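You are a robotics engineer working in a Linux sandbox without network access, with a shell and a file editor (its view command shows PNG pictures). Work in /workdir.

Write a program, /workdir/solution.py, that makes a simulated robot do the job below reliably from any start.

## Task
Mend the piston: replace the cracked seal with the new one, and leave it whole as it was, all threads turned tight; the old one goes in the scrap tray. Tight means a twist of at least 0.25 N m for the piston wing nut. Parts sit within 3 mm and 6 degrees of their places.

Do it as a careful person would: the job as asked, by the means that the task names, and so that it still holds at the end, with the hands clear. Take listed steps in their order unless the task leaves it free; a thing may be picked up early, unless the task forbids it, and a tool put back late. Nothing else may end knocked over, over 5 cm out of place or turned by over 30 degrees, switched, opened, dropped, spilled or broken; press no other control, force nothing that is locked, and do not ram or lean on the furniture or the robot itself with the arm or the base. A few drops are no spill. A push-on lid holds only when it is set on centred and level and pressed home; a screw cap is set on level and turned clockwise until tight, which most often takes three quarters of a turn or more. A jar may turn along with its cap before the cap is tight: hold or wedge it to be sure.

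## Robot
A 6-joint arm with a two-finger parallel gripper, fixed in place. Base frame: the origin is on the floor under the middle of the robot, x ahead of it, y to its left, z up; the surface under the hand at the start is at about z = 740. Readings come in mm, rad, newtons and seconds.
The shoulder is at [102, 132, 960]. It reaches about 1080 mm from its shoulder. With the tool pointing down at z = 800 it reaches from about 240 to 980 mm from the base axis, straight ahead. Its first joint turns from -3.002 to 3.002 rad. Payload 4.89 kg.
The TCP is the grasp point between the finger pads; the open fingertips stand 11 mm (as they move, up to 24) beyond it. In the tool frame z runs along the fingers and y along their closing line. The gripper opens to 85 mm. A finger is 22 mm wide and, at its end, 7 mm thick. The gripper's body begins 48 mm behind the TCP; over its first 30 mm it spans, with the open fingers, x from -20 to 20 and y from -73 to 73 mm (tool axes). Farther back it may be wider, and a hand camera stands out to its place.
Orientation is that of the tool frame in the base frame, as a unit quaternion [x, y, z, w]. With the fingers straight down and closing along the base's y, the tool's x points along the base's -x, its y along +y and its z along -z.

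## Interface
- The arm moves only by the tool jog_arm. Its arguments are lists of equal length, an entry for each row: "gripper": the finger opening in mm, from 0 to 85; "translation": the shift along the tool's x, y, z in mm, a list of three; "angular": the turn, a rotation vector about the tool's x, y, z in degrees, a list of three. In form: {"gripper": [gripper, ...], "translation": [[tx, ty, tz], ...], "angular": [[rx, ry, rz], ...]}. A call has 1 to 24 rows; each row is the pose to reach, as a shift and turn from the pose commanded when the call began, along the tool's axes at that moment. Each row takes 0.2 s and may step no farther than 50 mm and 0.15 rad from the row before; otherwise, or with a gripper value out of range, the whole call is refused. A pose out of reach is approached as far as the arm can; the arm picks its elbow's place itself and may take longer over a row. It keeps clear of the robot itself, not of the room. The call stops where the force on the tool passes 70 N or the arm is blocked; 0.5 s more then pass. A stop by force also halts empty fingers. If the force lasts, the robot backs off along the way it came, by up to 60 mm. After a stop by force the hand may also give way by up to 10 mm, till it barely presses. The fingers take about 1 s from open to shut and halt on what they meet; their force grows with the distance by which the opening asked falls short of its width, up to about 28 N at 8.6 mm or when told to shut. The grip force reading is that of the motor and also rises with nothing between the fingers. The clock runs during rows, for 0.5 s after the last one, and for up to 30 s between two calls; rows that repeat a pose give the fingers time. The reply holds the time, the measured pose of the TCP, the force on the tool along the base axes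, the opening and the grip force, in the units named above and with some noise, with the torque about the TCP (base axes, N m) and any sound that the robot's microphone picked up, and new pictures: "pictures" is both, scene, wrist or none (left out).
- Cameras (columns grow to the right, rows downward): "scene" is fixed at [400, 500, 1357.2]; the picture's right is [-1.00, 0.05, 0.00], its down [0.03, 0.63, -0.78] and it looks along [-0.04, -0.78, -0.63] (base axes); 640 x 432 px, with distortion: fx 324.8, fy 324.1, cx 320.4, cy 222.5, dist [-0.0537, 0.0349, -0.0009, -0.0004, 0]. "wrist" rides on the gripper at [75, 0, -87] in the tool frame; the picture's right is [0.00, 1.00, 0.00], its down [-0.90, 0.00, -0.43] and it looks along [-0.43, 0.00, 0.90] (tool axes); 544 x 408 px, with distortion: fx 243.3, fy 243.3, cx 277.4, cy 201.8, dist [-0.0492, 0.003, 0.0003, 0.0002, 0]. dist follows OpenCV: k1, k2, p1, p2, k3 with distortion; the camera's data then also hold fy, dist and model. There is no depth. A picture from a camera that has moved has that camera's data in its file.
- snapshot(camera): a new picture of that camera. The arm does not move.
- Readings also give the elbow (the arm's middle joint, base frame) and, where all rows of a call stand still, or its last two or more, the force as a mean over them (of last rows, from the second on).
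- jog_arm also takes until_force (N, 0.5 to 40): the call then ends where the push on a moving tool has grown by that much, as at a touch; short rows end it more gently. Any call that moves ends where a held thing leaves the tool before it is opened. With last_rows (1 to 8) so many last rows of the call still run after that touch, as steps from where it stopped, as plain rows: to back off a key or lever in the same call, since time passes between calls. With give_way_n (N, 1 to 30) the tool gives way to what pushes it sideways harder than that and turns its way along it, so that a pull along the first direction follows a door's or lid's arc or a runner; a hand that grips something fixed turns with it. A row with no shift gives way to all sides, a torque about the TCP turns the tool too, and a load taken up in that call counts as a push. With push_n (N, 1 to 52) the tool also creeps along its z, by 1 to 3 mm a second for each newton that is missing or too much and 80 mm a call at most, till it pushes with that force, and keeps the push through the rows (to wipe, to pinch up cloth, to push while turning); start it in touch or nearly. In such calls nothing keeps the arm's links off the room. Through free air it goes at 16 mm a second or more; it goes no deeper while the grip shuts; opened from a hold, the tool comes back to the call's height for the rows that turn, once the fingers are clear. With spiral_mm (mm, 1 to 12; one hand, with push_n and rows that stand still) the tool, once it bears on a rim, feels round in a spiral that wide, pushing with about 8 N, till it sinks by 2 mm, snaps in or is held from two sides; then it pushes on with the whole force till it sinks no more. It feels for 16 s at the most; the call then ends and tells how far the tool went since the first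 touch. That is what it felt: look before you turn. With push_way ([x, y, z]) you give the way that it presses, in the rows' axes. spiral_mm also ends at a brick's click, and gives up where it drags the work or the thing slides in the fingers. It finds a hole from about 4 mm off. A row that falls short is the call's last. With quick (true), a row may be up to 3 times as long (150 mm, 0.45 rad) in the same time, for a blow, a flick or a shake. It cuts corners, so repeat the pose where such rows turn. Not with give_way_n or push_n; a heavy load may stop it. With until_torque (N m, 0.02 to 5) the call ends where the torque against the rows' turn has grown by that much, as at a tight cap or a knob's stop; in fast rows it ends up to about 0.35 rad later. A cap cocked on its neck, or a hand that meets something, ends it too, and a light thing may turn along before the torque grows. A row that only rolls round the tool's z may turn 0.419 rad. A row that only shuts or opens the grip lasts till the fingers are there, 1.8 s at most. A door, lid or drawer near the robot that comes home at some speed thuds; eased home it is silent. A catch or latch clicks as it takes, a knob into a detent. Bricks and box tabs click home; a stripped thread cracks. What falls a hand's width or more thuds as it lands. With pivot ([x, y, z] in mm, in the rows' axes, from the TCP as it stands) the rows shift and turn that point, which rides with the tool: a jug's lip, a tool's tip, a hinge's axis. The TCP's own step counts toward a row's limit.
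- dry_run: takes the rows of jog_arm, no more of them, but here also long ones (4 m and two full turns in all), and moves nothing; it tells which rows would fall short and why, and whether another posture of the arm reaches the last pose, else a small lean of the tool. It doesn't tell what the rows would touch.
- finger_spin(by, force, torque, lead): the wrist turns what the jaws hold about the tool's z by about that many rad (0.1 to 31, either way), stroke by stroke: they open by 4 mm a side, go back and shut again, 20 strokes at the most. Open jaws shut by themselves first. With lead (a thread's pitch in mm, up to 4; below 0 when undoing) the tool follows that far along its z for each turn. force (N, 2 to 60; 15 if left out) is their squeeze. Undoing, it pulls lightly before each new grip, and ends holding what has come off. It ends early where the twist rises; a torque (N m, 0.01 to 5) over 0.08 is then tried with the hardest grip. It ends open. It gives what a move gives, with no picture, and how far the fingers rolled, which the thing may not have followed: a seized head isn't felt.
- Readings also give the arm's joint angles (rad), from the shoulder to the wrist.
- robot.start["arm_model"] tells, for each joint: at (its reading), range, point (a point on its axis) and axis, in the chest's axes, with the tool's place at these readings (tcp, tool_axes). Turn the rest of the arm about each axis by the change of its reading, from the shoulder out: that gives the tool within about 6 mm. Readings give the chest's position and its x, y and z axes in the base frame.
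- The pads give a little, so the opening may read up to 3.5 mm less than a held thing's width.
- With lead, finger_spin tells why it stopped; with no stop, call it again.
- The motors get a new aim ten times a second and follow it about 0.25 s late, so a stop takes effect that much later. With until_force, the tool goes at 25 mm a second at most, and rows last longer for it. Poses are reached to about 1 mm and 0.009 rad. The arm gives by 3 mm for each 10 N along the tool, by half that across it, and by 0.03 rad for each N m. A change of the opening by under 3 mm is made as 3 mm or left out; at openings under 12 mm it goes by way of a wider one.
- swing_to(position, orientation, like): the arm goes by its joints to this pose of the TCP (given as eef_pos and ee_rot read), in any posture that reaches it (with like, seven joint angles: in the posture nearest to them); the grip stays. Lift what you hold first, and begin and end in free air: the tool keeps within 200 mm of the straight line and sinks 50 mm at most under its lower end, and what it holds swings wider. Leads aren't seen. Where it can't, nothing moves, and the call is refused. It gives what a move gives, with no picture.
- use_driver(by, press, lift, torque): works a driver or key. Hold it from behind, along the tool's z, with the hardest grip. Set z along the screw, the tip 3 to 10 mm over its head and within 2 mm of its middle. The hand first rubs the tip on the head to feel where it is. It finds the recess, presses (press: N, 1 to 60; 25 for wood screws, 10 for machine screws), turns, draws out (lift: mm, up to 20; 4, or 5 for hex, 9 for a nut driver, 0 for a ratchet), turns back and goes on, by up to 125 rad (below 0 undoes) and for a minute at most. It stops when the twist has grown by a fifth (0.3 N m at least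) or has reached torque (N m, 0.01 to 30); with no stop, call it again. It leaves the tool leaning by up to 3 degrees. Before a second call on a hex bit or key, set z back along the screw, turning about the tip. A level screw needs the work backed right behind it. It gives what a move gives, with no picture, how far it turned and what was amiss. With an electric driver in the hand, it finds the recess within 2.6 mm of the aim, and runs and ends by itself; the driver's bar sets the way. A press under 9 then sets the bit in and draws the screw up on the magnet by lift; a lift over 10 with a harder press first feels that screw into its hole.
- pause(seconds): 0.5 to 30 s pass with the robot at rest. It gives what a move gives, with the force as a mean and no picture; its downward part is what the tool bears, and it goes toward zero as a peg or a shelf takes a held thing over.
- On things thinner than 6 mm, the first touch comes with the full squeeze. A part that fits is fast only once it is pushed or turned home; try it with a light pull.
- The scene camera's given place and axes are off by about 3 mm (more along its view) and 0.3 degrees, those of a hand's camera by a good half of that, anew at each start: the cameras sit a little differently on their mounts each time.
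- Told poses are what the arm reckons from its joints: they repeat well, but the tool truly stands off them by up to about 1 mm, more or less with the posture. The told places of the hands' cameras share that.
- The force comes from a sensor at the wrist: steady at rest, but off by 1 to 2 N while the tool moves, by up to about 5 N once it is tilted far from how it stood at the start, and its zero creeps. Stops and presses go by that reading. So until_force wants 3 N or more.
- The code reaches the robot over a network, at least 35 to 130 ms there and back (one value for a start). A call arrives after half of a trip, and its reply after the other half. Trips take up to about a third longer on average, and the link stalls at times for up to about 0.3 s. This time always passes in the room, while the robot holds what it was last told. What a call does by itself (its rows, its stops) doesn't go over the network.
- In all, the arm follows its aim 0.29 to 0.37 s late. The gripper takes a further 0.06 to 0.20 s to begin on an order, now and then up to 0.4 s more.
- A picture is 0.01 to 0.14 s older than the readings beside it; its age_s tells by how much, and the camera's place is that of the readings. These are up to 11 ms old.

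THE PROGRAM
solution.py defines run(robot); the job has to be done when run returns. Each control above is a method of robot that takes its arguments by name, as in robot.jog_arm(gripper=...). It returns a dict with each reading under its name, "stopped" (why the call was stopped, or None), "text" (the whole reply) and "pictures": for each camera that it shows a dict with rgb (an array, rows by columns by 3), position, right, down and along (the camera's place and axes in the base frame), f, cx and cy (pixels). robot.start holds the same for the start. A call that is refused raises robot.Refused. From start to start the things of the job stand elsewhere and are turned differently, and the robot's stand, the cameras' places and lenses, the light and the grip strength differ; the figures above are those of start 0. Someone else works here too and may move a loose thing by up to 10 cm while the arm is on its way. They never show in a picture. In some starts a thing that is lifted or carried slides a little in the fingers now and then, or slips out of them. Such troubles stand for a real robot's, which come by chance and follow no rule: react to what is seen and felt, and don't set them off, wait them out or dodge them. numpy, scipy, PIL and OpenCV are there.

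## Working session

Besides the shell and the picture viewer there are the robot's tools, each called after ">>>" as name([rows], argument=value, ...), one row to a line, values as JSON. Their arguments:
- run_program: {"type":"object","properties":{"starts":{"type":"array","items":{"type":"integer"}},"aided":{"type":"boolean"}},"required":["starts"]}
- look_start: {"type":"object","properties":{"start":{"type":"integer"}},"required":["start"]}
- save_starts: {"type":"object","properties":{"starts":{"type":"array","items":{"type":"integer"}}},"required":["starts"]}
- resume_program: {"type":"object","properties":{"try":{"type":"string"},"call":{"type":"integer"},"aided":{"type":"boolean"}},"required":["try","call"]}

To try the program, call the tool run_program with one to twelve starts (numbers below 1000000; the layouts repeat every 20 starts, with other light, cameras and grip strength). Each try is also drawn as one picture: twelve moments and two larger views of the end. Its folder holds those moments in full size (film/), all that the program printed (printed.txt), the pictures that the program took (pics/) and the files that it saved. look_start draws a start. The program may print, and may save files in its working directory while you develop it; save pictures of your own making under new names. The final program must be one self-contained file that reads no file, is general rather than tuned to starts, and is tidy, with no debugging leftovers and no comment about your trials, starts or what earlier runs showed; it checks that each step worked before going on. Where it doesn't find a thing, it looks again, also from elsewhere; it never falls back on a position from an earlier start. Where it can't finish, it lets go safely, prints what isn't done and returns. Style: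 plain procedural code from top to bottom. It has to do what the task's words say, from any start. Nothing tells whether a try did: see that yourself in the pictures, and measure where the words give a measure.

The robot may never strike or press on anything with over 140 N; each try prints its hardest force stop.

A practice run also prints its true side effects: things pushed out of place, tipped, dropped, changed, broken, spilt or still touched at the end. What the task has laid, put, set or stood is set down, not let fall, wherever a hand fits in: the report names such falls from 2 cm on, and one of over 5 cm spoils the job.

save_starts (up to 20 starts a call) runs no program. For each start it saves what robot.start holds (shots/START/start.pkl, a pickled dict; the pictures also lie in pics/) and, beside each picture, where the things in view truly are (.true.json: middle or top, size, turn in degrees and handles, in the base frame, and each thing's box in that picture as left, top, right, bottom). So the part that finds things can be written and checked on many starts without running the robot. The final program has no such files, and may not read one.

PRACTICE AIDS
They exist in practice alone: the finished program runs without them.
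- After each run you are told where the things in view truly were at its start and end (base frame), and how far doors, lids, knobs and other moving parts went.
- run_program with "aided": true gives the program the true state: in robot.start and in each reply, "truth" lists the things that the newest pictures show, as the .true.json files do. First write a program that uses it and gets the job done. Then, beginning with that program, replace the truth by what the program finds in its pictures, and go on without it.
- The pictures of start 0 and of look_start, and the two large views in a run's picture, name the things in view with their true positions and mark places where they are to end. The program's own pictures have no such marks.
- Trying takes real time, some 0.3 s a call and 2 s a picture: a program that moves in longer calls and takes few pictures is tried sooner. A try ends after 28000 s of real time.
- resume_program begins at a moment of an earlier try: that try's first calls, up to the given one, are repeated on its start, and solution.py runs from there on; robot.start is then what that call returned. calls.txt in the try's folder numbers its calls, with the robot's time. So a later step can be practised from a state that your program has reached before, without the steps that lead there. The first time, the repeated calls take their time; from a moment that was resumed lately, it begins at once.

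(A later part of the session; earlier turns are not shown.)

```bash
cd /workdir; cat dev/prog.py; cat dev/build.sh; ls runs
```

```text
"""Mend the piston: strip it down to the cracked seal, scrap that, and build it up again with the new one.

Lengths are in mm and angles in rad. Heights count from the table. The hand's yaw is the direction
in which its camera stands out; its tilt leans it over to that side.
"""
import itertools
from types import SimpleNamespace

import cv2
import numpy as np
from scipy.optimize import least_squares, minimize
from scipy.spatial.transform import Rotation

ROUGH_TABLE = 740.0
ROD_TOP = 138.0
PITCH = 1.75
TIGHT = 0.55  # N m, well over the 0.25 asked for
TRAY_FLOOR, TRAY_RIM = 4.0, 26.0
OVER_ROD, OVERVIEW = 185.0, 335.0  # heights of the hand
CELL = 3.0  # of the table's map

# rings: the round edges (radius, height) that show, the top face's first. bore: the height at which the bore begins.
SHAPES = {
    'wing nut': dict(width=24, height=23, bore=0, colour='brass', rings=[(12, 12), (11.8, 0), (6.1, 11.5), (6.1, 1)]),
    'follower': dict(width=42, height=10, bore=0, colour='brass', rings=[(21, 10), (20.8, 0), (6.2, 9.5), (6.2, 1)]),
    'spacer': dict(width=46, height=24, bore=0, colour='steel', rings=[(21.3, 24), (23, 22), (6.2, 24)]),
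    'seal': dict(width=56, height=14, bore=10, colour='tan', rings=[(26.7, 14), (28, 0), (6.2, 14)])}
STACK = [('wing nut', 127), ('follower', 117), ('seal', 103), ('spacer', 89), ('seal', 75)]  # with the height of the foot
WHOLE_PISTON = [(21, 127), (21, 117), (5.4, 138.5), (12.1, 139), (26.8, 116.6), (28, 103)]
WING_PROFILE = [(10, 12), (16, 23), (22, 23), (24, 16)]

# A tone is log(R/G), log(G/B) and log(G). A colour is one or more boxes of tones, counted from the table's own.
USUAL_WOOD = np.array([0.22, 0.31, 4.55])
COLOURS = {
    'wood': [[(-0.08, 0.08), (-0.08, 0.16), (-1.6, 0.45)]],
    'any wood': [[(-0.16, 0.15), (-0.16, 0.2), (-1.6, 0.6)]],
    'tan': [[(0.08, 0.28), (0.14, 0.42), (-0.8, 1.0)], [(-0.15, 0.28), (0.09, 0.36), (0.36, 1.1)]],
    'brass': [[(-0.3, 0.36), (0.38, 3.0), (-2.0, 2.0)]],
    'steel': [[(-0.4, -0.12), (-0.5, -0.16), (-0.5, 2.0)]],
    'black': [[(-0.3, -0.04), (-0.4, -0.1), (-2.2, -0.1)]],
    'orange': [[(0.3, 2.0), (-0.2, 1.2), (-2.0, 1.0)], [(0.1, 2.0), (-0.3, 0.08), (-0.5, 1.0)]],
    'green': [[(-2.0, -0.32), (-0.3, 0.6), (-2.0, 0.5)]],
    'white': [[(-0.4, -0.08), (-0.5, -0.05), (0.35, 2.0)]]}


class Mishap(Exception):
    """A step went wrong, and may be tried again."""


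class GiveUp(Exception):
    """The job can't be finished."""


# ---------------------------------------------------------------- geometry

def wrap(angle, period=2 * np.pi):
    return (angle + period / 2) % period - period / 2


def heading(angle):
    return np.array([np.cos(angle), np.sin(angle)])


def level_axes(yaw):
    return Rotation.from_rotvec([0, 0, yaw]).as_matrix()


def hand_axes(yaw, tilt=0.0):
    return level_axes(yaw) * [1, -1, -1] @ Rotation.from_rotvec([0, -tilt, 0]).as_matrix()


def middle_yaw(xy):
    """The hand's yaw over xy with the wrist in the middle of its range; the camera is then on the robot's side."""
    return np.arctan2(xy[1], xy[0]) + np.pi - 0.27


def tip_length(opening):
    """How far the fingertips stand beyond the TCP."""
    return float(np.interp(opening, [0, 24, 42, 56, 70, 85], [24, 23.6, 21.9, 19.4, 15.8, 10.7]))


def make_grid(centre, half, cell):
    steps = np.arange(-half, half + cell / 2, cell)
    return np.stack(np.meshgrid(centre[0] + steps, centre[1] + steps, indexing='ij'), -1)


def at_height(xy, z):
    return np.concatenate([xy, np.full(np.shape(xy)[:-1] + (1,), float(z))], -1)


def distance(points, point):
    return np.linalg.norm(points - point, axis=-1)


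# ---------------------------------------------------------------- moving the arm

def read_pose(reply):
    return np.array(reply['eef_pos'], float), Rotation.from_quat(reply['ee_rot']).as_matrix()


def send(job, rows, **options):
    """Run rows of (position, axes, opening), given in the base frame, and notice if a held part is lost."""
    origin, axes = job.aim
    reply = job.reply = job.robot.jog_arm(
        gripper=[float(row[2]) for row in rows],
        translation=[((row[0] - origin) @ axes).tolist() for row in rows],
        angular=[Rotation.from_matrix(axes.T @ row[1]).as_rotvec(degrees=True).tolist() for row in rows],
        pictures='none', **options)
    goal, goal_axes, job.opening = rows[-1]
    job.pos, job.axes = read_pose(reply)

    # Rows count from the pose last commanded, which becomes the measured one when a call ends early.
    twist = Rotation.from_matrix(goal_axes.T @ job.axes).as_rotvec()
    unloaded = np.linalg.norm(reply['contact_force']) < 2.5
    fell_short = np.linalg.norm(twist) > 0.05 or distance(job.pos, goal) > (3 if unloaded else 12)
    if reply['stopped'] or fell_short or 'push_n' in options:
        job.aim = job.pos, job.axes
    else:
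        share = 0.25 if unloaded else 0
        job.aim = goal + share * (job.pos - goal), goal_axes @ Rotation.from_rotvec(share * twist).as_matrix()

    if job.held and (reply['width'] < job.held.width - 5 or 'left the tool' in (reply['stopped'] or '')):
        part, job.held = job.held, None
        part.where, part.xy = 'lost', job.pos[:2]
        raise Mishap(f'the {part.name} slipped out of the fingers')
    return reply


def hand_angles(job):
    axes = job.aim[1]
    rough = middle_yaw(job.pos) - job.reply['joint angles'][-1]
    return rough + wrap(np.arctan2(axes[0, 1], -axes[1, 1]) - rough), np.arctan2(-axes[2, 0], -axes[2, 2])


def move(job, xy, height, yaw=None, tilt=None, step=45.0, rest=0, **options):
    """Go in a straight line, by steps of this length, and stand still for rest rows at the end."""
    start = np.array([*job.aim[0], *hand_angles(job)])
    goal = np.array([*xy, job.table + height, start[3] if yaw is None else yaw, start[4] if tilt is None else tilt])
    count = int(max(distance(goal[:3], start[:3]) / step, distance(goal[3:], start[3:]) / 0.135)) + 1
    path = list(np.linspace(start, goal, count + 1)[1:]) + [goal] * rest
    rows = [(pose[:3], hand_axes(*pose[3:]), job.opening) for pose in path]
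    while rows:
        size = 24 if len(rows) <= 24 else 20
        reply, rows = send(job, rows[:size], **options), rows[size:]
        if reply['stopped']:
            break
    return reply


def hand_height(job):
    return job.pos[2] - job.table


def rise(job, height, step=45.0):
    if hand_height(job) < height - 2:
        move(job, job.aim[0][:2], height, step=step)


def travel(job, xy, height, yaw, tilt=0.0):
    """Go up, across and down, over whatever stands on the table."""
    way = np.linspace(job.pos[:2], xy, 20)
    cruise = max(hand_height(job), height, OVER_ROD if distance(way, job.piston).min() < 135 else 70)
    rise(job, cruise)
    for level in ([cruise, height] if cruise > height + 2 else [height]):
        if move(job, xy, level, yaw, tilt)['stopped'] or distance(job.pos, [*xy, job.table + level]) > 5:
            raise Mishap('the hand did not get where it should')


def set_opening(job, opening):
    return send(job, [(*job.aim, opening)] * 3)['width']


def roll_rows(job, angle, pos, opening, step=0.39):
    """Rows that go to pos and turn the hand about its own axis, clockwise from above for angles over 0."""
    return [(pos, job.aim[1] @ level_axes(turn), opening) for turn in np.linspace(0, angle, int(abs(angle) / step) + 2)]


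# ---------------------------------------------------------------- pictures

def make_view(picture, hand=None, shift=(0, 0, 0)):
    rgb = cv2.GaussianBlur(np.asarray(picture['rgb'], np.float32), (0, 0), 0.7)
    logs = np.log(rgb + 4)
    return SimpleNamespace(
        rgb=rgb, light=cv2.GaussianBlur(rgb, (0, 0), 5) + 12, hand=hand,
        tones=np.dstack([logs[..., 0] - logs[..., 1], logs[..., 1] - logs[..., 2], logs[..., 1]]),
        position=np.array(picture['position'], float) + shift,
        axes=np.array([picture['right'], picture['down'], picture['along']], float).T,
        focal=np.array([picture['f'], picture.get('fy', picture['f'])]),
        centre=np.array([picture['cx'], picture['cy']]), dist=picture.get('dist', [0] * 5))


def look(job):
    hand = SimpleNamespace(pos=job.pos, axes=job.axes, opening=job.reply['width'], holding=job.held is not None)
    return make_view(job.robot.snapshot(camera='wrist')['pictures']['wrist'], hand, job.axes @ job.camera_error)


def project(view, points):
    local = (points - view.position) @ view.axes
    x, y = np.moveaxis(np.clip(local[..., :2] / np.maximum(local[..., 2:], 1), -1.6, 1.6), -1, 0)
    k1, k2, p1, p2, k3 = view.dist
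    r = x * x + y * y
    gain = 1 + r * (k1 + r * (k2 + r * k3))
    bent = [x * gain + 2 * p1 * x * y + p2 * (r + 2 * x * x), y * gain + p1 * (r + 2 * y * y) + 2 * p2 * x * y]
    return np.stack(bent, -1) * view.focal + view.centre


def sample(image, pixels):
    return cv2.remap(image, pixels.astype(np.float32), None, cv2.INTER_LINEAR, borderMode=cv2.BORDER_REPLICATE)


def in_sight(view, points):
    """Which points lie in the picture, and not behind the hand or what it holds."""
    pixels, hand = project(view, points), view.hand
    seen = ((pixels > 2) & (pixels < np.array(view.rgb.shape[1::-1]) - 3)).all(-1)
    if hand is None:
        return seen
    eye, rays = (view.position - hand.pos) @ hand.axes, (points - view.position) @ hand.axes
    rays = rays / np.maximum(-rays[..., :1], 1e-3)
    front, back = eye + rays * (eye[0] - (32 if hand.holding else 12)), eye + rays * (eye[0] + 12)
    between = (abs(back[..., 1]) < hand.opening / 2 - 1) & (front[..., 2] > -35) & (not hand.holding)
    return seen & ((front[..., 2] > tip_length(hand.opening) + 4) | between)


def behind_piston(job, view, points):
    rays, hidden = view.position - points, False
    for height, radius in ((20, 25), (50, 14), (80, 30), (100, 31), (120, 29), (140, 14)):
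        crossing = points + rays * (job.table + height - points[..., 2:]) / rays[..., 2:]
        hidden = hidden | (distance(crossing[..., :2], job.piston) < radius)
    return hidden


def colour_at(job, view, points, *colours):
    """How well a grid of points shows any of these colours, from 0 to 1."""
    tones = sample(view.tones, project(view, points)) - job.wood
    boxes = [np.array(box) for colour in colours for box in COLOURS[colour]]
    inside = [(np.minimum(tones - box[:, 0], box[:, 1] - tones) / [0.06, 0.08, 0.2]).min(-1) for box in boxes]
    return np.clip(np.max(inside, 0) + 0.5, 0, 1)


def colour_plan(job, views, grid, height, *colours):
    """The colours on a level plane, as a mean over the views, and where any view sees that plane."""
    points = at_height(grid, job.table + height)
    seen = [in_sight(view, points) & ~behind_piston(job, view, points) for view in views]
    total = sum(mask * colour_at(job, view, points, *colours) for mask, view in zip(seen, views))
    return total / np.maximum(np.sum(seen, 0), 1), np.any(seen, 0)


def ring_mean(image, cell, inner, outer):
    radius = distance(make_grid((0, 0), cell * np.ceil(outer / cell), cell), 0)
    kernel = (radius >= inner) & (radius <= outer)
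    return cv2.filter2D(image.astype(np.float32), -1, kernel / kernel.sum())


def ring_share(plan, cell, inner, outer):
    colour, seen = plan
    return ring_mean(colour, cell, inner, outer) / np.maximum(ring_mean(seen, cell, inner, outer), 0.6)


def peaks(score, grid, least, apart):
    """The best few places of a score map."""
    score, places = score.copy(), []
    while len(places) < 5 and score.max() > least:
        places.append(grid[np.unravel_index(score.argmax(), score.shape)])
        score[distance(grid, places[-1]) < apart] = least
    return places


# An outline is an array of points along edges, and a second one with each point a small step further along.

def circle(radius, height):
    turns = np.linspace(0, 2 * np.pi, int(16 + radius), endpoint=False) + np.array([[0], [0.02]])
    return at_height(radius * np.moveaxis(heading(turns), 0, -1), height)


def ring_outline(rings, eye):
    """The round edges that can be seen from eye."""
    outline = np.concatenate([circle(*ring) for ring in rings], 1)
    points, hidden = outline[0], False
    for radius, height in rings:
        crossing = distance((points + (eye - points) * (height - points[:, 2:]) / (eye[2] - points[:, 2:]))[:, :2], 0)
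        hidden = hidden | ((points[:, 2] < height) & (crossing > 6) & (crossing < radius + 0.3))
    return outline[:, ~hidden]


def wing_outline():
    edges = [np.linspace((side * a[0], face, a[1]), (side * b[0], face, b[1]), 5)
             for a, b in zip(WING_PROFILE, WING_PROFILE[1:]) for side in (1, -1) for face in (2, -2)]
    return np.concatenate([[edge[:-1] + (edge[1] - edge[0]) * part for part in (0.5, 0.6)] for edge in edges], 1)


def edge_strength(view, outline, gap):
    """How much brightness and tint change across each point of an outline, over gap pixels to either side."""
    pixels, ahead = project(view, outline)
    across = (ahead - pixels)[..., ::-1] * [1, -1]
    across *= gap / np.maximum(np.linalg.norm(across, axis=-1, keepdims=True), 1e-9)
    change = (sample(view.rgb, pixels + across) - sample(view.rgb, pixels - across)) / sample(view.light, pixels)
    return (change.mean(-1) ** 2 + 12 * change.var(-1)) ** 0.25


def fit_outline(view, outline, plain, origin, axes, **freedom):
    """Find the pose in which an outline lies on edges and a plain line does not.

    Each freedom (x, y, z along the axes; rx, ry, rz about them) gives the span and the step of its search.
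    """
    index = [['x', 'y', 'z', 'rx', 'ry', 'rz'].index(name) for name in freedom]
    spans, steps = np.array(list(freedom.values()), float).T
    both, count = np.concatenate([outline, plain], 1), outline.shape[1]

    def poses(trials):
        full = np.zeros((len(trials), 6))
        full[:, index] = trials
        return origin + full[:, :3] @ axes.T, axes @ Rotation.from_rotvec(full[:, 3:]).as_matrix()

    def quality(trials, gap):
        places, turns = poses(trials)
        strength = edge_strength(view, both[:, None] @ turns.transpose(0, 2, 1) + places[:, None], gap)
        return strength[:, :count].mean(1) - strength[:, count:].mean(1)

    trials = np.array(list(itertools.product(*map(np.arange, -spans, spans + steps / 2, steps))))
    rough = np.concatenate([quality(batch, 1.6) for batch in np.array_split(trials, len(trials) // 1000 + 1)])
    results = [minimize(lambda trial: -quality([trial], 1.0)[0], first, method='Nelder-Mead',
                        bounds=list(zip(-spans - steps, spans + steps)),
                        options=dict(initial_simplex=[first, *(first + np.diag(steps / 2))], xatol=0.01))
               for first in trials[np.argsort(-rough)[:3]]]
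    best = min(results, key=lambda result: result.fun)
    places, turns = poses([best.x])
    return SimpleNamespace(place=places[0], axes=turns[0], quality=-best.fun, **dict(zip(freedom, best.x)))


def fit_part(job, view, part, origin, axes=np.eye(3), **freedom):
< truncated lines 332-591 >
...+ 0.3 * room - 2 * abs(yaw - middle) - 20 * tilt - 3 * (tilt > 0)
        plans.append(SimpleNamespace(xy=pos[:2], height=pos[2], yaw=yaw, tilt=tilt, room=room, score=score))
    return max(plans, key=lambda plan: plan.score)


def free_place(job, part):
    """A place on bare wood with room round it, near the piston and rather on the robot's side."""
    room = CELL * cv2.distanceTransform(job.bare.astype(np.uint8), cv2.DIST_L2, 5)
    for x, y, radius, _ in obstacles(job, part):
        room = np.minimum(room, distance(job.grid, (x, y)) - radius)
    apart, reach = distance(job.grid, job.piston), distance(job.grid, 0)
    score = np.minimum(room, 58) - 0.08 * apart - 0.06 * np.maximum(reach - distance(job.piston, 0), 0)
    score[(apart < 110) | (abs(reach - 610) > 270) | (room < part.width / 2 + 12)] = -99
    if score.max() == -99:
        raise GiveUp(f'there is no room to set the {part.name} down')
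    return peaks(score, job.grid, -99, 1000)[0]


# ---------------------------------------------------------------- taking and setting down

def close_on(job, part, floor):
    """Grip a part whose foot is at this height."""
    width = set_opening(job, part.width - 13)
    if not -4.5 < width - part.width < 2.5:
        part.where = 'lost'
        set_opening(job, part.width + 14)
        raise Mishap(f'the fingers did not close on the {part.name}')
    job.held, part.where, part.hang = part, 'hand', hand_height(job) - floor


def let_go(job, spare):
    part, job.held = job.held, None
    set_opening(job, part.width + spare)


def set_down(job, part, xy, spare=12):
    plan = grip_plan(job, part, xy, tilts=[part.grip_tilt], spare=spare)
    travel(job, plan.xy, plan.height + 32, plan.yaw, plan.tilt)
    move(job, plan.xy, plan.height + 8, step=12, until_force=6)
    reply = move(job, plan.xy, plan.height - 8, step=2, rest=2, until_force=4)
    if not reply['stopped'] or hand_height(job) > plan.height + 12:
        raise Mishap(f'the {part.name} did not come to rest where it should')
    let_go(job, spare)
    part.where, part.xy = 'table', np.array(xy)
    rise(job, plan.height + 50)
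    if not see_on_table(job, look(job), part, xy, 9):
        raise Mishap(f'the {part.name} does not lie where it was set down')


def park(job, part):
    for _ in range(3):
        xy = free_place(job, part)
        travel(job, xy, OVER_ROD, middle_yaw(xy), part.grip_tilt)
        patch = make_grid(xy, 36, CELL)
        things, seen = colour_plan(job, [look(job)], patch, 8, 'tan', 'brass', 'steel', 'black', 'orange')
        if things.sum() < 0.05 * seen.sum():
            return set_down(job, part, xy)
        job.bare &= distance(job.grid, xy) > 30
    raise GiveUp(f'there is no clear place for the {part.name}')


def scrap(job, part):
    away = job.tray.xy - job.piston
    middle = middle_yaw(job.tray.xy)
    yaw = middle + np.clip(wrap(np.arctan2(away[1], away[0]) - middle), -2.7, 2.7)
    travel(job, job.tray.xy - 70 * heading(yaw), OVER_ROD + 30, yaw)
    if not find_tray(job, [look(job)]):
        survey(job)
    set_down(job, part, job.tray.xy, spare=8)
    if not in_tray(job, part.xy):
        raise Mishap('the cracked seal is not in the tray')


def pick_up(job, part):
    """Take a loose part with the hand upright. One that lies in a tight spot is first moved with a leaning hand."""
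    set_opening(job, part.width + 12)
    if not find_on_table(job, part):
        raise GiveUp(f'the {part.name} was not found')
    yaws = None
    if part.name == 'wing nut':  # the wings have to lie between the fingers
        middle = middle_yaw(part.xy)
        yaws = middle + np.clip(wrap(part.yaw - middle + np.array([0, np.pi])), -2.9, 2.9)
    plan, seen_at = grip_plan(job, part, part.xy, yaws), part.xy
    travel(job, plan.xy, plan.height + 45, plan.yaw, plan.tilt)
    if not see_on_table(job, look(job), part, part.xy, 4.5):
        raise Mishap(f'the {part.name} is no longer where it was')
    if move(job, plan.xy + part.xy - seen_at, plan.height, step=8, until_force=6)['stopped']:
        raise Mishap(f'the fingers met something on their way to the {part.name}')
    close_on(job, part, floor_at(job, part.xy))
    part.grip_tilt = plan.tilt
    rise(job, plan.height + 32, step=15)
    if plan.tilt:
        park(job, part)
        pick_up(job, part)


def take_off(job, part):
    """Draw a part up off the rod."""
    set_opening(job, part.width + 14)
    travel(job, job.piston, OVER_ROD, middle_yaw(job.piston))
    if move(job, job.piston, part.level + 2 + tip_length(part.width), step=12, until_force=8)['stopped']:
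        part.where, part.xy = 'lost', job.piston
        raise Mishap(f'the fingers met something on their way to the {part.name}')
    part.xy, part.grip_tilt = job.piston, 0.0
    close_on(job, part, part.level)
    move(job, job.piston, OVER_ROD, step=8)


def find_lost(job, part):
    """A part that was lost near the rod may be on it; else it lies on the table."""
    set_opening(job, 70)
    if distance(part.xy, job.piston) < 30 and find_on_rod(job, part, ROD_TOP - part.seat):
        return
    if not (find_on_table(job, part) or find_on_rod(job, part, ROD_TOP - part.seat)):
        raise GiveUp(f'the {part.name} was not found')


# ---------------------------------------------------------------- building up

def hold_over_rod(job, part, yaw):
    """See how the part sits in the fingers, and bring its bore over the rod. Returns the hand's place for that."""
    across = heading(yaw + np.pi / 2)
    travel(job, job.piston + 55 * across * np.copysign(1, (job.pos[:2] - job.piston) @ across), OVER_ROD, yaw)
    view, axes = look(job), job.axes * [1, -1, -1]
    freedom = dict(rz=(0.3, 0.15)) if part.name == 'wing nut' else dict(ry=(0.2, 0.1))
    fit = fit_part(job, view, part, job.pos - axes[:, 2] * part.hang, axes, x=(6, 0.5), y=(1, 1), **freedom)
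    if not fit.found or abs(fit.x) > 2.5 or fit.axes[2, 2] < np.cos(0.1):
        park(job, part)
        raise Mishap(f'the {part.name} has shifted in the fingers')
    xy = job.piston - fit.x * heading(yaw)
    move(job, xy, OVER_ROD)
    move(job, xy, ROD_TOP - part.bore + part.hang + 5, step=12)
    return xy


def put_on(job, part):
    """Slide a part down the rod and press it home."""
    yaw, entry = middle_yaw(job.piston), ROD_TOP - part.bore + part.hang
    xy = hold_over_rod(job, part, yaw)
    if move(job, xy, entry - 12, step=2, rest=2, until_force=14)['stopped'] and hand_height(job) > entry - 8:
        send(job, [(*job.aim, job.opening)] * 2, push_n=14, spiral_mm=4)
        if hand_height(job) > entry - 8:
            rise(job, OVER_ROD, step=10)
            park(job, part)
            raise Mishap(f'the {part.name} did not go onto the rod')
    move(job, job.aim[0][:2], part.seat + part.hang - 4, step=5, rest=2, until_force=20)
    let_go(job, 14)
    part.where, part.xy = 'lost', job.piston
    top = part.seat + part.height
    move(job, job.piston, top + 45)
    for force in (20, 40):
        miss = feel_top(job, top, 26, yaw, force) - top
        move(job, job.piston, top + 45)
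        if abs(miss) < 1.5:
            part.where, part.level = 'rod', part.seat
            return
    raise Mishap(f'the {part.name} does not sit on its seat')


# ---------------------------------------------------------------- the wing nut

def nut_yaw(job, wings, way):
    """The yaw that has the wings between the fingers and leaves the wrist half a turn: way is 1 to screw on, -1 off."""
    middle = middle_yaw(job.piston)
    return middle + np.clip(way * np.pi / 2 + wrap(wings - middle - way * np.pi / 2, np.pi), -2.9, 2.9)


def on_thread(job, pos, axes):
    """Pull lightly on the gripped nut, whose grip rests at pos."""
    return send(job, [(pos + [0, 0, 2.6], axes, 10)] * 4)['mean force'][2] < -2.5


def unscrew(job, nut):
    """Turn the nut by half turns until it comes away."""
    yaw, nut.hang, nut.xy, nut.grip_tilt = nut_yaw(job, nut.yaw, -1), 1.5 + tip_length(nut.width), job.piston, 0.0
    set_opening(job, 58)
    travel(job, job.piston, OVER_ROD, yaw)
    for _ in range(20):
        move(job, job.piston, nut.level + nut.hang, yaw, step=15)
        nut.level = min(nut.level + PITCH / 2, ROD_TOP)
        pos = at_height(job.piston, job.table + nut.level + nut.hang)
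        send(job, [(*job.aim, 10)] + roll_rows(job, -np.pi, pos, 10))
        if not on_thread(job, pos, job.aim[1]):
            job.held, nut.where = nut, 'hand'
            move(job, job.piston, OVER_ROD, step=10)
            return
        send(job, [(pos, job.aim[1], 10)] + roll_rows(job, np.pi, pos, 58))
    raise GiveUp('the wing nut does not come off')


def start_thread(job, nut, yaw):
    """Set the nut on the rod's end and give it its first half turn. Returns the hand's height after that."""
    xy = hold_over_rod(job, nut, yaw)
    off_centre = (xy - job.piston) @ heading(yaw)
    for _ in range(2):
        move(job, xy, ROD_TOP + nut.hang - 7, step=1.5, rest=2, until_force=4)
        level = job.pos[2] - PITCH / 2
        send(job, [(at_height(job.piston + off_centre * heading(turn), level - 1.5), hand_axes(turn), 10)
                   for turn in np.linspace(yaw, yaw - np.pi, 24)], until_torque=0.5)
        if on_thread(job, at_height(job.aim[0][:2], level), job.aim[1]):
            job.held, nut.where, nut.xy = None, 'lost', job.piston
            return level
        rise(job, ROD_TOP + nut.hang + 5)
        move(job, xy, ROD_TOP + nut.hang + 5, yaw)
    rise(job, OVER_ROD)
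    park(job, nut)
    raise Mishap('the wing nut did not take the thread')


def screw_on(job, nut):
    """Run the nut down by half turns, then tighten it by small steps until the twist is well over what is asked."""
    yaw = nut_yaw(job, job.first_wings + 0.05, 1)
    level = start_thread(job, nut, yaw)
    for stroke in range(1, 18):
        pos = at_height(job.piston, level - min(stroke - 1, 11) * PITCH / 2)
        send(job, [(at_height(job.aim[0][:2], pos[2]), job.aim[1], opening) for opening in (10, 58)]
             + roll_rows(job, hand_angles(job)[0] - yaw, pos, 58))
        move(job, job.piston, pos[2] - job.table, yaw)
        rows = [(*job.aim, 10)] * 2 + roll_rows(job, np.pi, pos - [0, 0, PITCH / 2], 10, 0.39 if stroke < 11 else 0.16)
        if send(job, rows, until_torque=0.5)['stopped']:
            break
    for _ in range(20):
        twist = send(job, roll_rows(job, 0.04, job.aim[0], 10)[1:] * 4)['wrist_torque'][2]
        if twist > TIGHT:
            break
    set_opening(job, 58)
    rise(job, OVER_ROD)
    across = nut_yaw(job, hand_angles(job)[0] + np.pi / 2, 0)
    travel(job, job.piston, OVER_ROD, across)
    top = feel_top(job, nut.seat + nut.height, 30, across, 5)
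    rise(job, OVER_ROD)
    if twist <= TIGHT or abs(top - nut.seat - nut.height) > 2:
        raise Mishap('the wing nut is not down and tight')
    nut.where, nut.level = 'rod', nut.seat


# ---------------------------------------------------------------- the job

def bring(job, part, deliver):
    """Take a part from wherever it is and deliver it, starting afresh after a mishap."""
    for _ in range(8):
        try:
            if part.where == 'lost':
                find_lost(job, part)
            if part.where == 'rod':
                (unscrew if part.name == 'wing nut' else take_off)(job, part)
            elif part.where == 'table':
                pick_up(job, part)
            deliver(job, part)
            return
        except Mishap as mishap:
            print(f'Trying again: {mishap}.')
            rise(job, OVER_ROD, step=15)
    raise GiveUp(f'the {part.name} could not be handled')


def make_part(name, seat, where, xy):
    return SimpleNamespace(name=name, seat=seat, level=seat, where=where, xy=xy, yaw=0.0, **SHAPES[name])


def is_cracked(job, seal):
    """The cracked seal has gone dark; a sound one is tan."""
    travel(job, job.piston, OVER_ROD, middle_yaw(job.piston))
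    view, face = look(job), circle(17, seal.height) + at_height(job.piston, job.table + seal.seat)
    return colour_at(job, view, face, 'black', 'steel').mean() > colour_at(job, view, face, 'tan').mean()


def mend(job):
    find_piston(job)
    stack = [make_part(name, seat, 'rod', job.piston) for name, seat in STACK]
    nut, new_seal = stack[0], make_part('seal', None, 'lost', job.piston)
    job.parts = stack + [new_seal]
    measure_piston(job)
    measure_height(job, nut)
    job.first_wings = nut.yaw
    if not find_on_table(job, new_seal):
        raise GiveUp('the new seal was not found')

    parked = []
    for part in stack:
        if part.name == 'seal' and is_cracked(job, part):
            break
        bring(job, part, park)
        parked.append(part)
    else:
        raise GiveUp('neither seal looks cracked')
    old_seal, old_seal.colour, new_seal.seat = part, 'black', part.seat
    bring(job, old_seal, scrap)
    job.to_do.remove('scrap the cracked seal')

    bring(job, new_seal, put_on)
    job.to_do.remove('fit the new seal')
    for part in reversed(parked[1:]):
        bring(job, part, put_on)
    job.to_do.remove('put the other parts back')
    bring(job, nut, screw_on)
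    job.to_do.remove('tighten the wing nut')

    if not (find_on_table(job, old_seal) and find_tray(job, survey(job)) and in_tray(job, old_seal.xy)):
        job.to_do.append('scrap the cracked seal')
        bring(job, old_seal, scrap)
        job.to_do.clear()


def withdraw(job):
    """Set down what the hand still holds, and lift it clear."""
    try:
        if job.held:
            rise(job, OVER_ROD, step=10)
            park(job, job.held)
    except (Mishap, GiveUp) as trouble:
        print(f'While letting go: {trouble}.')
    if job.held:
        move(job, job.pos[:2], job.held.hang - 5, step=5, until_force=5)
    job.held = None
    set_opening(job, max(job.opening, min(job.reply['width'] + 12, 85)))
    rise(job, OVERVIEW - 60)


def run(robot):
    pos, axes = read_pose(robot.start)
    job = SimpleNamespace(
        robot=robot, reply=robot.start, pos=pos, axes=axes, aim=(pos, axes), opening=85.0, held=None,
        table=ROUGH_TABLE, wood=USUAL_WOOD, camera_error=np.zeros(3), piston=pos[:2], parts=[],
        to_do=['scrap the cracked seal', 'fit the new seal', 'put the other parts back', 'tighten the wing nut'])
    try:
        mend(job)
    except (Mishap, GiveUp, robot.Refused) as trouble:
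        print(f'Stopping: {trouble}. Not done: {", ".join(job.to_do)}.')
    else:
        print('The piston is mended.')
    withdraw(job)
#!/bin/sh
cd /workdir; cat dev/prog.py dev/harness.py $1 > solution.py; python3 -c "import ast;ast.parse(open('solution.py').read())"
002_start0
003_start0
004_start0
005_start0
006_start0
007_start0
008_start0
009_start0
010_start0
011_start0
012_start1
012_start10
012_start11
012_start14
012_start2
012_start3
012_start4
012_start5
012_start6
012_start7
012_start8
012_start9
014_start0
015_start0
015_start12
015_start13
015_start15
015_start16
015_start17
```

```bash
cd /workdir; cat dev/harness.py; cat dev/ed.py
```

```text
# ================= dev harness =================
import pickle as _pk, inspect as _in, time as _tm
_LOG=[]; _TR=open('trace.txt','w'); _S=SimpleNamespace(job=None,truth=[],reply=None)
def _r(v):
    if isinstance(v,SimpleNamespace): return {k:_r(x) for k,x in vars(v).items() if k not in('axes','rings','rgb','light','tones')}
    if isinstance(v,np.ndarray): return v.round(2).tolist() if v.size<7 else '..'
    if isinstance(v,(float,np.floating)): return round(float(v),2)
    if isinstance(v,(list,tuple)): return [_r(x) for x in v[:5]]
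    if isinstance(v,np.bool_): return bool(v)
    return v
def _t(*a):
    print('%6.1f c%d p%d'%(_S.reply['time_s'],_S.calls,len(_LOG)-1),*a,file=_TR,flush=True)
def _who():
    return '<'.join(f.function for f in _in.stack()[2:] if f.function in globals() and f.function[0]!='_' and f.function not in('send','move','look','run','mend','bring','travel'))
class _Robot:
    def __init__(s,r): s.r=r; s.start=r.start; s.Refused=r.Refused; _S.reply=r.start; _S.calls=0
    def snapshot(s,camera):
        _S.calls+=1; r=s.r.snapshot(camera=camera); pic=dict(r['pictures'][camera]); pic.pop('rgb'); _S.truth=[t for t in r.get('truth',[]) if 'centre' in t]
        cv2.imwrite('d%03d.png'%len(_LOG),r['pictures'][camera]['rgb'][...,::-1]); j=_S.job
        _LOG.append(dict(tag=_who(),pic=pic,truth=_S.truth,pos=j.pos,axes=j.axes,width=j.reply['width'],t=j.reply['time_s'],held=j.held and j.held.name,table=j.table,piston=j.piston,cam=j.camera_error.copy(),wood=j.wood))
        _pk.dump(_LOG,open('log.pkl','wb')); return r
    def jog_arm(s,**k):
        if '_inject' in globals(): k=_inject(s,k,_who()) or k
        _S.calls+=1; r=_S.reply=s.r.jog_arm(**k)
        if r['stopped'] or 'heard' in r['text']: _t('   jog',_who(),r['eef_pos'],r['contact_force'],r['wrist_torque'][2],r['width'],(r['stopped'] or '')[:60],[l for l in r['text'].split('\n') if 'heard' in l or 'went since' in l])
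        return r
def _trace(name,show):
    f=globals()[name]
    def _g(*a,**k):
        out=f(*a,**k); _t(name,*show(out,*a,**k)); return out
    globals()[name]=_g
_N={'wing nut':'piston wing nut','follower':'brass follower','spacer':'piston spacer','seal':'seal'}
def _err(fit,part):
    c=[t for t in _S.truth if t['name'].endswith(_N[part.name])]
    if not c: return None
    mid=fit.place+fit.axes[:,2]*part.height/2; t=min(c,key=lambda t:distance(mid,t['centre']))
    return _r(mid-t['centre']),t['tilt']
_trace('fit_part',lambda o,job,view,part,*a,**k:(_who().split('<')[:2],part.name,_r(o),'ERR',_err(o,part)))
_trace('fit_piston',lambda o,*a:(_r(o),))
_trace('measure_height',lambda o,job,*a:(_r(job.piston),_r(job.table),_r(job.camera_error)))
_ls=least_squares
def least_squares(*a,**k):
    r=_ls(*a,**k); _t('calib',_r(r.x),'miss',_r(abs(r.fun).max())); return r
_trace('feel_top',lambda o,job,h,*a:(_r(o-h),))
_trace('on_thread',lambda o,job,*a:(o,job.reply['mean force'],job.reply['width']))
_trace('find_tray',lambda o,job,*a:(o,o and _r(job.tray),[t['centre'] for t in _S.truth if 'tray' in t['name']]))
_trace('likely_places',lambda o,job,v,part:(part.name,_r(o)))
_trace('grip_plan',lambda o,job,part,*a,**k:(part.name,_r(o)))
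_trace('close_on',lambda o,job,part,*a:(part.name,job.reply['width'],_r(part.hang),job.reply['contact_force']))
_trace('bring',lambda o,job,part,d:(part.name,d.__name__,'DONE'))
_mend=mend
def mend(job):
    _S.job=job; _mend(job)
_print=print
def print(*a,**k):
    _print(*a,**k)
    if 'file' not in k: _t('PRINT',*a)
_run=run
def run(robot):
    _run(_Robot(robot)); _print('calls',_S.calls,'pics',len(_LOG),'t',_S.reply['time_s'])
def sub(a,b,f='/workdir/dev/prog.py',n=1):
    s=open(f).read(); assert s.count(a)>=1,('missing',a[:60]); assert n==0 or s.count(a)==n,('count',s.count(a),a[:60]); open(f,'w').write(s.replace(a,b))
def fn(name,new,f='/workdir/dev/prog.py'):
    import re
    s=open(f).read(); a=s.index('\ndef %s('%name)+1; m=re.search(r'\n\n\n(?=\S)',s[a:]); b=a+m.start() if m else len(s)-1
    open(f,'w').write(s[:a]+new.strip('\n')+s[b:] if new.strip() else s[:a]+s[b+3:])
```

```bash
cd /workdir; sed -n 330,595p dev/prog.py
```

```text
def fit_part(job, view, part, origin, axes=np.eye(3), **freedom):
    """Fit a part with its foot near origin. The result tells whether both its edges and its colour are there."""
    radius, height = part.rings[0]
    outline, face = ring_outline(part.rings, (view.position - origin) @ axes), circle(radius / 2 + 3, height)
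    if part.name == 'wing nut':
        outline, face = np.concatenate([outline, wing_outline()], 1), face[:, abs(face[0, :, 1]) > 3.5]
        freedom.setdefault('rz', (np.pi / 2, 0.1))
    fit = fit_outline(view, outline, face, origin, axes, **freedom)
    fit.colour = colour_at(job, view, face @ fit.axes.T + fit.place, part.colour).mean()
    fit.found = fit.quality > 0.15 and fit.colour > 0.35
    fit.yaw = np.arctan2(fit.axes[1, 0], fit.axes[0, 0])
    return fit


# ---------------------------------------------------------------- finding the piston

def piston_places(job, views, centre, half):
    """Places with a brass and tan head above a green stand, amid bare wood."""
    cell = 4.0
    grid, score = make_grid(centre, half, cell), 0
    for view in views:
        def share(height, inner, outer, *colours):
            points = at_height(grid, job.table + height)
            return ring_mean(colour_at(job, view, points, *colours) * in_sight(view, points), cell, inner, outer)

        stand = np.minimum(share(20, 0, 30, 'green') / 0.4, 1) * np.maximum(1 - 5 * share(20, 60, 100, 'green'), 0)
        head = share(116, 0, 24, 'brass', 'tan') * np.minimum(share(126, 0, 18, 'brass') / 0.5, 1)
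        score = score + stand * head * share(0, 50, 100, 'any wood') ** 2
    return peaks(score * (abs(distance(grid, 0) - 630) < 330), grid, 0.08, 60)


def fit_piston(job, view, span):
    origin = at_height(job.piston, job.table)
    outline = ring_outline(WHOLE_PISTON, view.position - origin)
    return fit_outline(view, outline, circle(16.5, 127), origin, np.eye(3),
                       x=(span, span / 8), y=(span, span / 8), z=(span, span / 2))


def find_piston(job):
    """Pick likely places out of both cameras' pictures, and look at each from above."""
    for bearing in (None, 0.0, -0.7, 0.7, -1.4, 1.4):
        if bearing is not None:
            travel(job, 600 * heading(bearing), OVERVIEW, middle_yaw(heading(bearing)))
        views = [make_view(job.robot.snapshot(camera='scene')['pictures']['scene']), look(job)]
        for place in piston_places(job, views, (0, 0), 1000):
            travel(job, place, OVERVIEW, middle_yaw(place))
            view = look(job)
            for job.piston in piston_places(job, [view], place, 160)[:1]:
                fit = fit_piston(job, view, 16)
                if fit.quality > 0.1:
                    job.piston = fit.place[:2]
                    return
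    raise GiveUp('the piston was not found')


def measure_piston(job):
    """See the piston closely from four sides. That tells its axis, and how far the camera is off its told place."""
    for attempt in range(3):
        views, middle = [], middle_yaw(job.piston) + 0.4 * attempt
        for turn, aside in ((1.6, 0), (0, 0), (0, 70), (-1.6, 0)):
            travel(job, job.piston - aside * heading(middle + turn), OVER_ROD, middle + turn)
            views.append(look(job))
        places = [fit_piston(job, view, 8).place for view in views]

        def misses(guess):
            rows = []
            for view, place in zip(views, places):
                miss = place + view.hand.axes[:, :2] @ guess[3:] - guess[:3]
                ray = (place - view.position) / distance(place, view.position)
                rows.append(miss - 0.9 * (miss @ ray) * ray)  # a picture tells little along its line of sight
            return np.concatenate(rows)

        result = least_squares(misses, [*np.mean(places, 0), 0, 0], loss='soft_l1', f_scale=0.3)
        job.piston = result.x[:2]
        if abs(result.fun).max() < 0.7:
            job.table, job.camera_error = result.x[2], np.append(result.x[3:], 0)
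            return
    raise GiveUp('the piston could not be measured')


def feel_top(job, height, opening, yaw, force):
    """Press on the stack with the fingertips astride the rod, and return the height at which they bear."""
    set_opening(job, opening)
    level = height + tip_length(opening)
    move(job, job.piston, level + 7, yaw, step=12, until_force=force)
    reply = move(job, job.piston, level - 5 - force / 3, step=1.5, rest=2, until_force=force)
    if not reply['stopped']:
        raise Mishap('the fingertips met nothing on the rod')
    return hand_height(job) - tip_length(opening)


def measure_height(job, nut):
    """Touch the follower beside the nut, which settles the table's height and the camera's last error."""
    if not find_on_rod(job, nut, 2):
        raise GiveUp('the wing nut was not found')
    yaw = nut_yaw(job, nut.yaw, -1)
    travel(job, job.piston, OVER_ROD, yaw)
    error = feel_top(job, nut.seat, 34, yaw, 5) - nut.seat
    rise(job, OVER_ROD)
    if abs(error) > 8:
        raise GiveUp('the piston is not as high as it looks')
    job.table += error
    job.camera_error[2] -= error
    nut.level = nut.seat


def find_on_rod(job, part, span):
    """Look for a part on the rod, from its seat up to span above that."""
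    for turn in (0.0, 1.2, -1.2):
        yaw = middle_yaw(job.piston) + turn
        travel(job, job.piston - 35 * heading(yaw), OVER_ROD + 15, yaw)
        origin = at_height(job.piston, job.table + part.seat + span / 2)
        fit = fit_part(job, look(job), part, origin, x=(1, 1), y=(1, 1), z=(span / 2 + 1, 1.5))
        if fit.found:
            part.where, part.level, part.yaw = 'rod', fit.place[2] - job.table, fit.yaw
            return True
    return False


# ---------------------------------------------------------------- finding things on the table

def find_tray(job, views):
    grid = make_grid(job.piston, 360, 1.5)
    orange = (colour_plan(job, views, grid, TRAY_RIM - 2, 'orange')[0] > 0.5).astype(np.uint8)
    orange = cv2.morphologyEx(orange, cv2.MORPH_CLOSE, np.ones((5, 5), np.uint8))
    orange = cv2.morphologyEx(orange, cv2.MORPH_OPEN, np.ones((2, 2), np.uint8))
    for contour in cv2.findContours(orange, cv2.RETR_EXTERNAL, cv2.CHAIN_APPROX_SIMPLE)[0]:
        centre, size, angle = cv2.minAreaRect(grid[contour[:, 0, 1], contour[:, 0, 0]].astype(np.float32))
        if 90 < min(size) and max(size) < 128 and cv2.contourArea(contour) * 1.5 ** 2 > 0.6 * np.prod(size):
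            job.tray = SimpleNamespace(xy=np.array(centre), axes=level_axes(np.radians(angle))[:2, :2],
                                       half=np.minimum(size, 110) / 2)
            return True
    return False


def in_tray(job, xy):
    return (abs((xy - job.tray.xy) @ job.tray.axes) < job.tray.half - 10).all()


def floor_at(job, xy):
    return TRAY_FLOOR if in_tray(job, xy) else 0.0


def other_loose_parts(job, part):
    return [other for other in job.parts if other.where == 'table' and other is not part]


def likely_places(job, views, part):
    """Patches on the table of this part's colour and size, the nearest to where it was first."""
    radius, height = part.rings[0]
    own = colour_plan(job, views, job.grid, height, part.colour)
    ground, seen = colour_plan(job, views, job.grid, height, 'any wood', 'orange', 'green')
    foreign = np.maximum(own[0], seen - ground), seen
    score = job.tabletop * (ring_share(own, CELL, 7, radius) - ring_share(foreign, CELL, radius + 5, radius + 14))
    for other in other_loose_parts(job, part):
        score[distance(job.grid, other.xy) < other.width / 2 + 8] = 0
    return sorted(peaks(score, job.grid, 0.3, radius + 8), key=lambda place: distance(place, part.xy))


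def see_on_table(job, view, part, xy, span):
    origin = at_height(xy, job.table + floor_at(job, xy))
    fit = fit_part(job, view, part, origin, x=(span, 1.5), y=(span, 1.5))
    if fit.found:
        part.where, part.xy, part.yaw = 'table', fit.place[:2], fit.yaw
    return fit.found


def look_round(job, centre):
    views = []
    for turn in (0.0, 1.9, -1.9):
        travel(job, centre, OVERVIEW, middle_yaw(centre) + turn)
        views.append(look(job))
    return views


def survey(job):
    """Map the table round the piston: bare wood, the tray and the leaflet. Returns the views."""
    for shift in (0, -100, 100):
        views = look_round(job, job.piston + shift * heading(middle_yaw(job.piston) + np.pi / 2))
        near = at_height(make_grid(job.piston, 150, 5), job.table)
        job.wood = np.median(np.vstack([sample(view.tones, project(view, near))[in_sight(view, near)]
                                        for view in views]), 0)
        if find_tray(job, views):
            break
    else:
        raise GiveUp('the scrap tray was not found')
    job.grid = make_grid(job.piston, 360, CELL)
    wood = np.max([colour_plan(job, [view], job.grid, 0, 'wood')[0] for view in views], 0)
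    job.bare = ring_mean(wood, CELL, 0, 7) > 0.6
    job.tabletop = ring_mean(job.bare | (distance(job.grid, job.tray.xy) < 75), CELL, 0, 50) > 0.45
    white = ring_mean(colour_plan(job, views, job.grid, 0, 'white')[0], CELL, 0, 12)
    job.leaflet = job.grid[::5, ::5][((white > 0.5) & ~job.tabletop)[::5, ::5]]
    return views


def find_on_table(job, part):
    """Look for a loose part where it was, then all round the piston, then all round where it was."""
    last = part.xy

    def see_from_above(xy):
        plan = grip_plan(job, part, xy)
        if plan.room < -10:
            return False
        travel(job, xy, OVER_ROD if distance(xy, job.piston) < 135 else 150, plan.yaw)
        view = look(job)
        return any(see_on_table(job, view, part, place, 9) for place in likely_places(job, [view], part))

    if part.where == 'table' and see_from_above(last):
        return True
    for search in (survey, lambda job: look_round(job, last)):
        if any(see_from_above(place) for place in likely_places(job, search(job), part)):
            return True
    return False


# ---------------------------------------------------------------- room for the hand

def box_points(low, high):
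    return np.array(list(itertools.product(*[np.linspace(a, b, int((b - a) / 9) + 2) for a, b in zip(low, high)])))


def hand_points(opening):
    """Points all over the fingers, their links, the body and the camera, in the tool's axes."""
    inner = opening / 2
    side = np.vstack([
        box_points((-11, inner, 0), (11, inner + 8, tip_length(opening))), box_points((-11, inner, -18), (11, inner + 14, 0)),
        box_points((-19, inner, -48), (19, inner + 30, -18)), box_points((-20, 0, -85), (20, 73, -48))])
    return np.vstack([side, side * [1, -1, 1], *[circle(40, z)[0, ::2] for z in (-82, -105, -130)],
                      box_points((-58, -20, -122), (-40, 20, -80)), box_points((40, -16, -110), (96, 16, -80))])


def obstacles(job, part):
    """Everything but this part as upright columns: x, y, radius, height."""
    stacked = [other.seat + other.height for other in job.parts if other.where == 'rod' and other is not part]
    stack = (28, max(stacked)) if stacked else (23, 85)
    columns = [(*job.piston, *column) for column in ((6, ROD_TOP), stack, (36, 34), (50, 8))]
    columns += [(*other.xy, max(other.width / 2, 24), other.height) for other in other_loose_parts(job, part)]
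    rim = box_points(2 - job.tray.half, job.tray.half - 2)
    rim = rim[(abs(rim) > job.tray.half - 3).any(1)] @ job.tray.axes.T + job.tray.xy
    return np.array(columns + [(*xy, 3, TRAY_RIM) for xy in rim] + [(*xy, 8, 200) for xy in job.leaflet])


def grip_height(part, tilt):
    """How high the middle of the grip is over the part's foot, and how far down the fingers it lies from the TCP."""
    return 5.5 + 11 * abs(np.sin(tilt)), tip_length(part.width) - 4 / np.cos(tilt)


def grip_plan(job, part, xy, yaws=None, tilts=(0.0, 0.2, 0.35, 0.5, 0.65), spare=12):
    """The pose for gripping a part at xy that leaves the hand most room, upright if that will do."""
    columns, points, middle = obstacles(job, part), hand_points(part.width + spare), middle_yaw(xy)
    columns = columns[distance(columns[:, :2], xy) < 170]
    plans = []
    for tilt, yaw in itertools.product(tilts, middle + np.linspace(-2.8, 2.8, 29) if yaws is None else yaws):
        if tilt > tilts[0] and max(plan.room for plan in plans) > 8 and tilt != plans[-1].tilt:
            break
        axes, (up, along) = hand_axes(yaw, tilt), grip_height(part, tilt)
        pos = at_height(xy, floor_at(job, xy) + up) - axes[:, 2] * along
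        placed = (points @ axes.T + pos)[:, None]
        gaps = np.maximum(distance(placed[..., :2], columns[:, :2]) - columns[:, 2], placed[..., 2] - columns[:, 3])
        room = gaps.min(initial=20)
        score = 3 * min(room, 6) + 0.3 * room - 2 * abs(yaw - middle) - 20 * tilt - 3 * (tilt > 0)
        plans.append(SimpleNamespace(xy=pos[:2], height=pos[2], yaw=yaw, tilt=tilt, room=room, score=score))
    return max(plans, key=lambda plan: plan.score)


def free_place(job, part):
```

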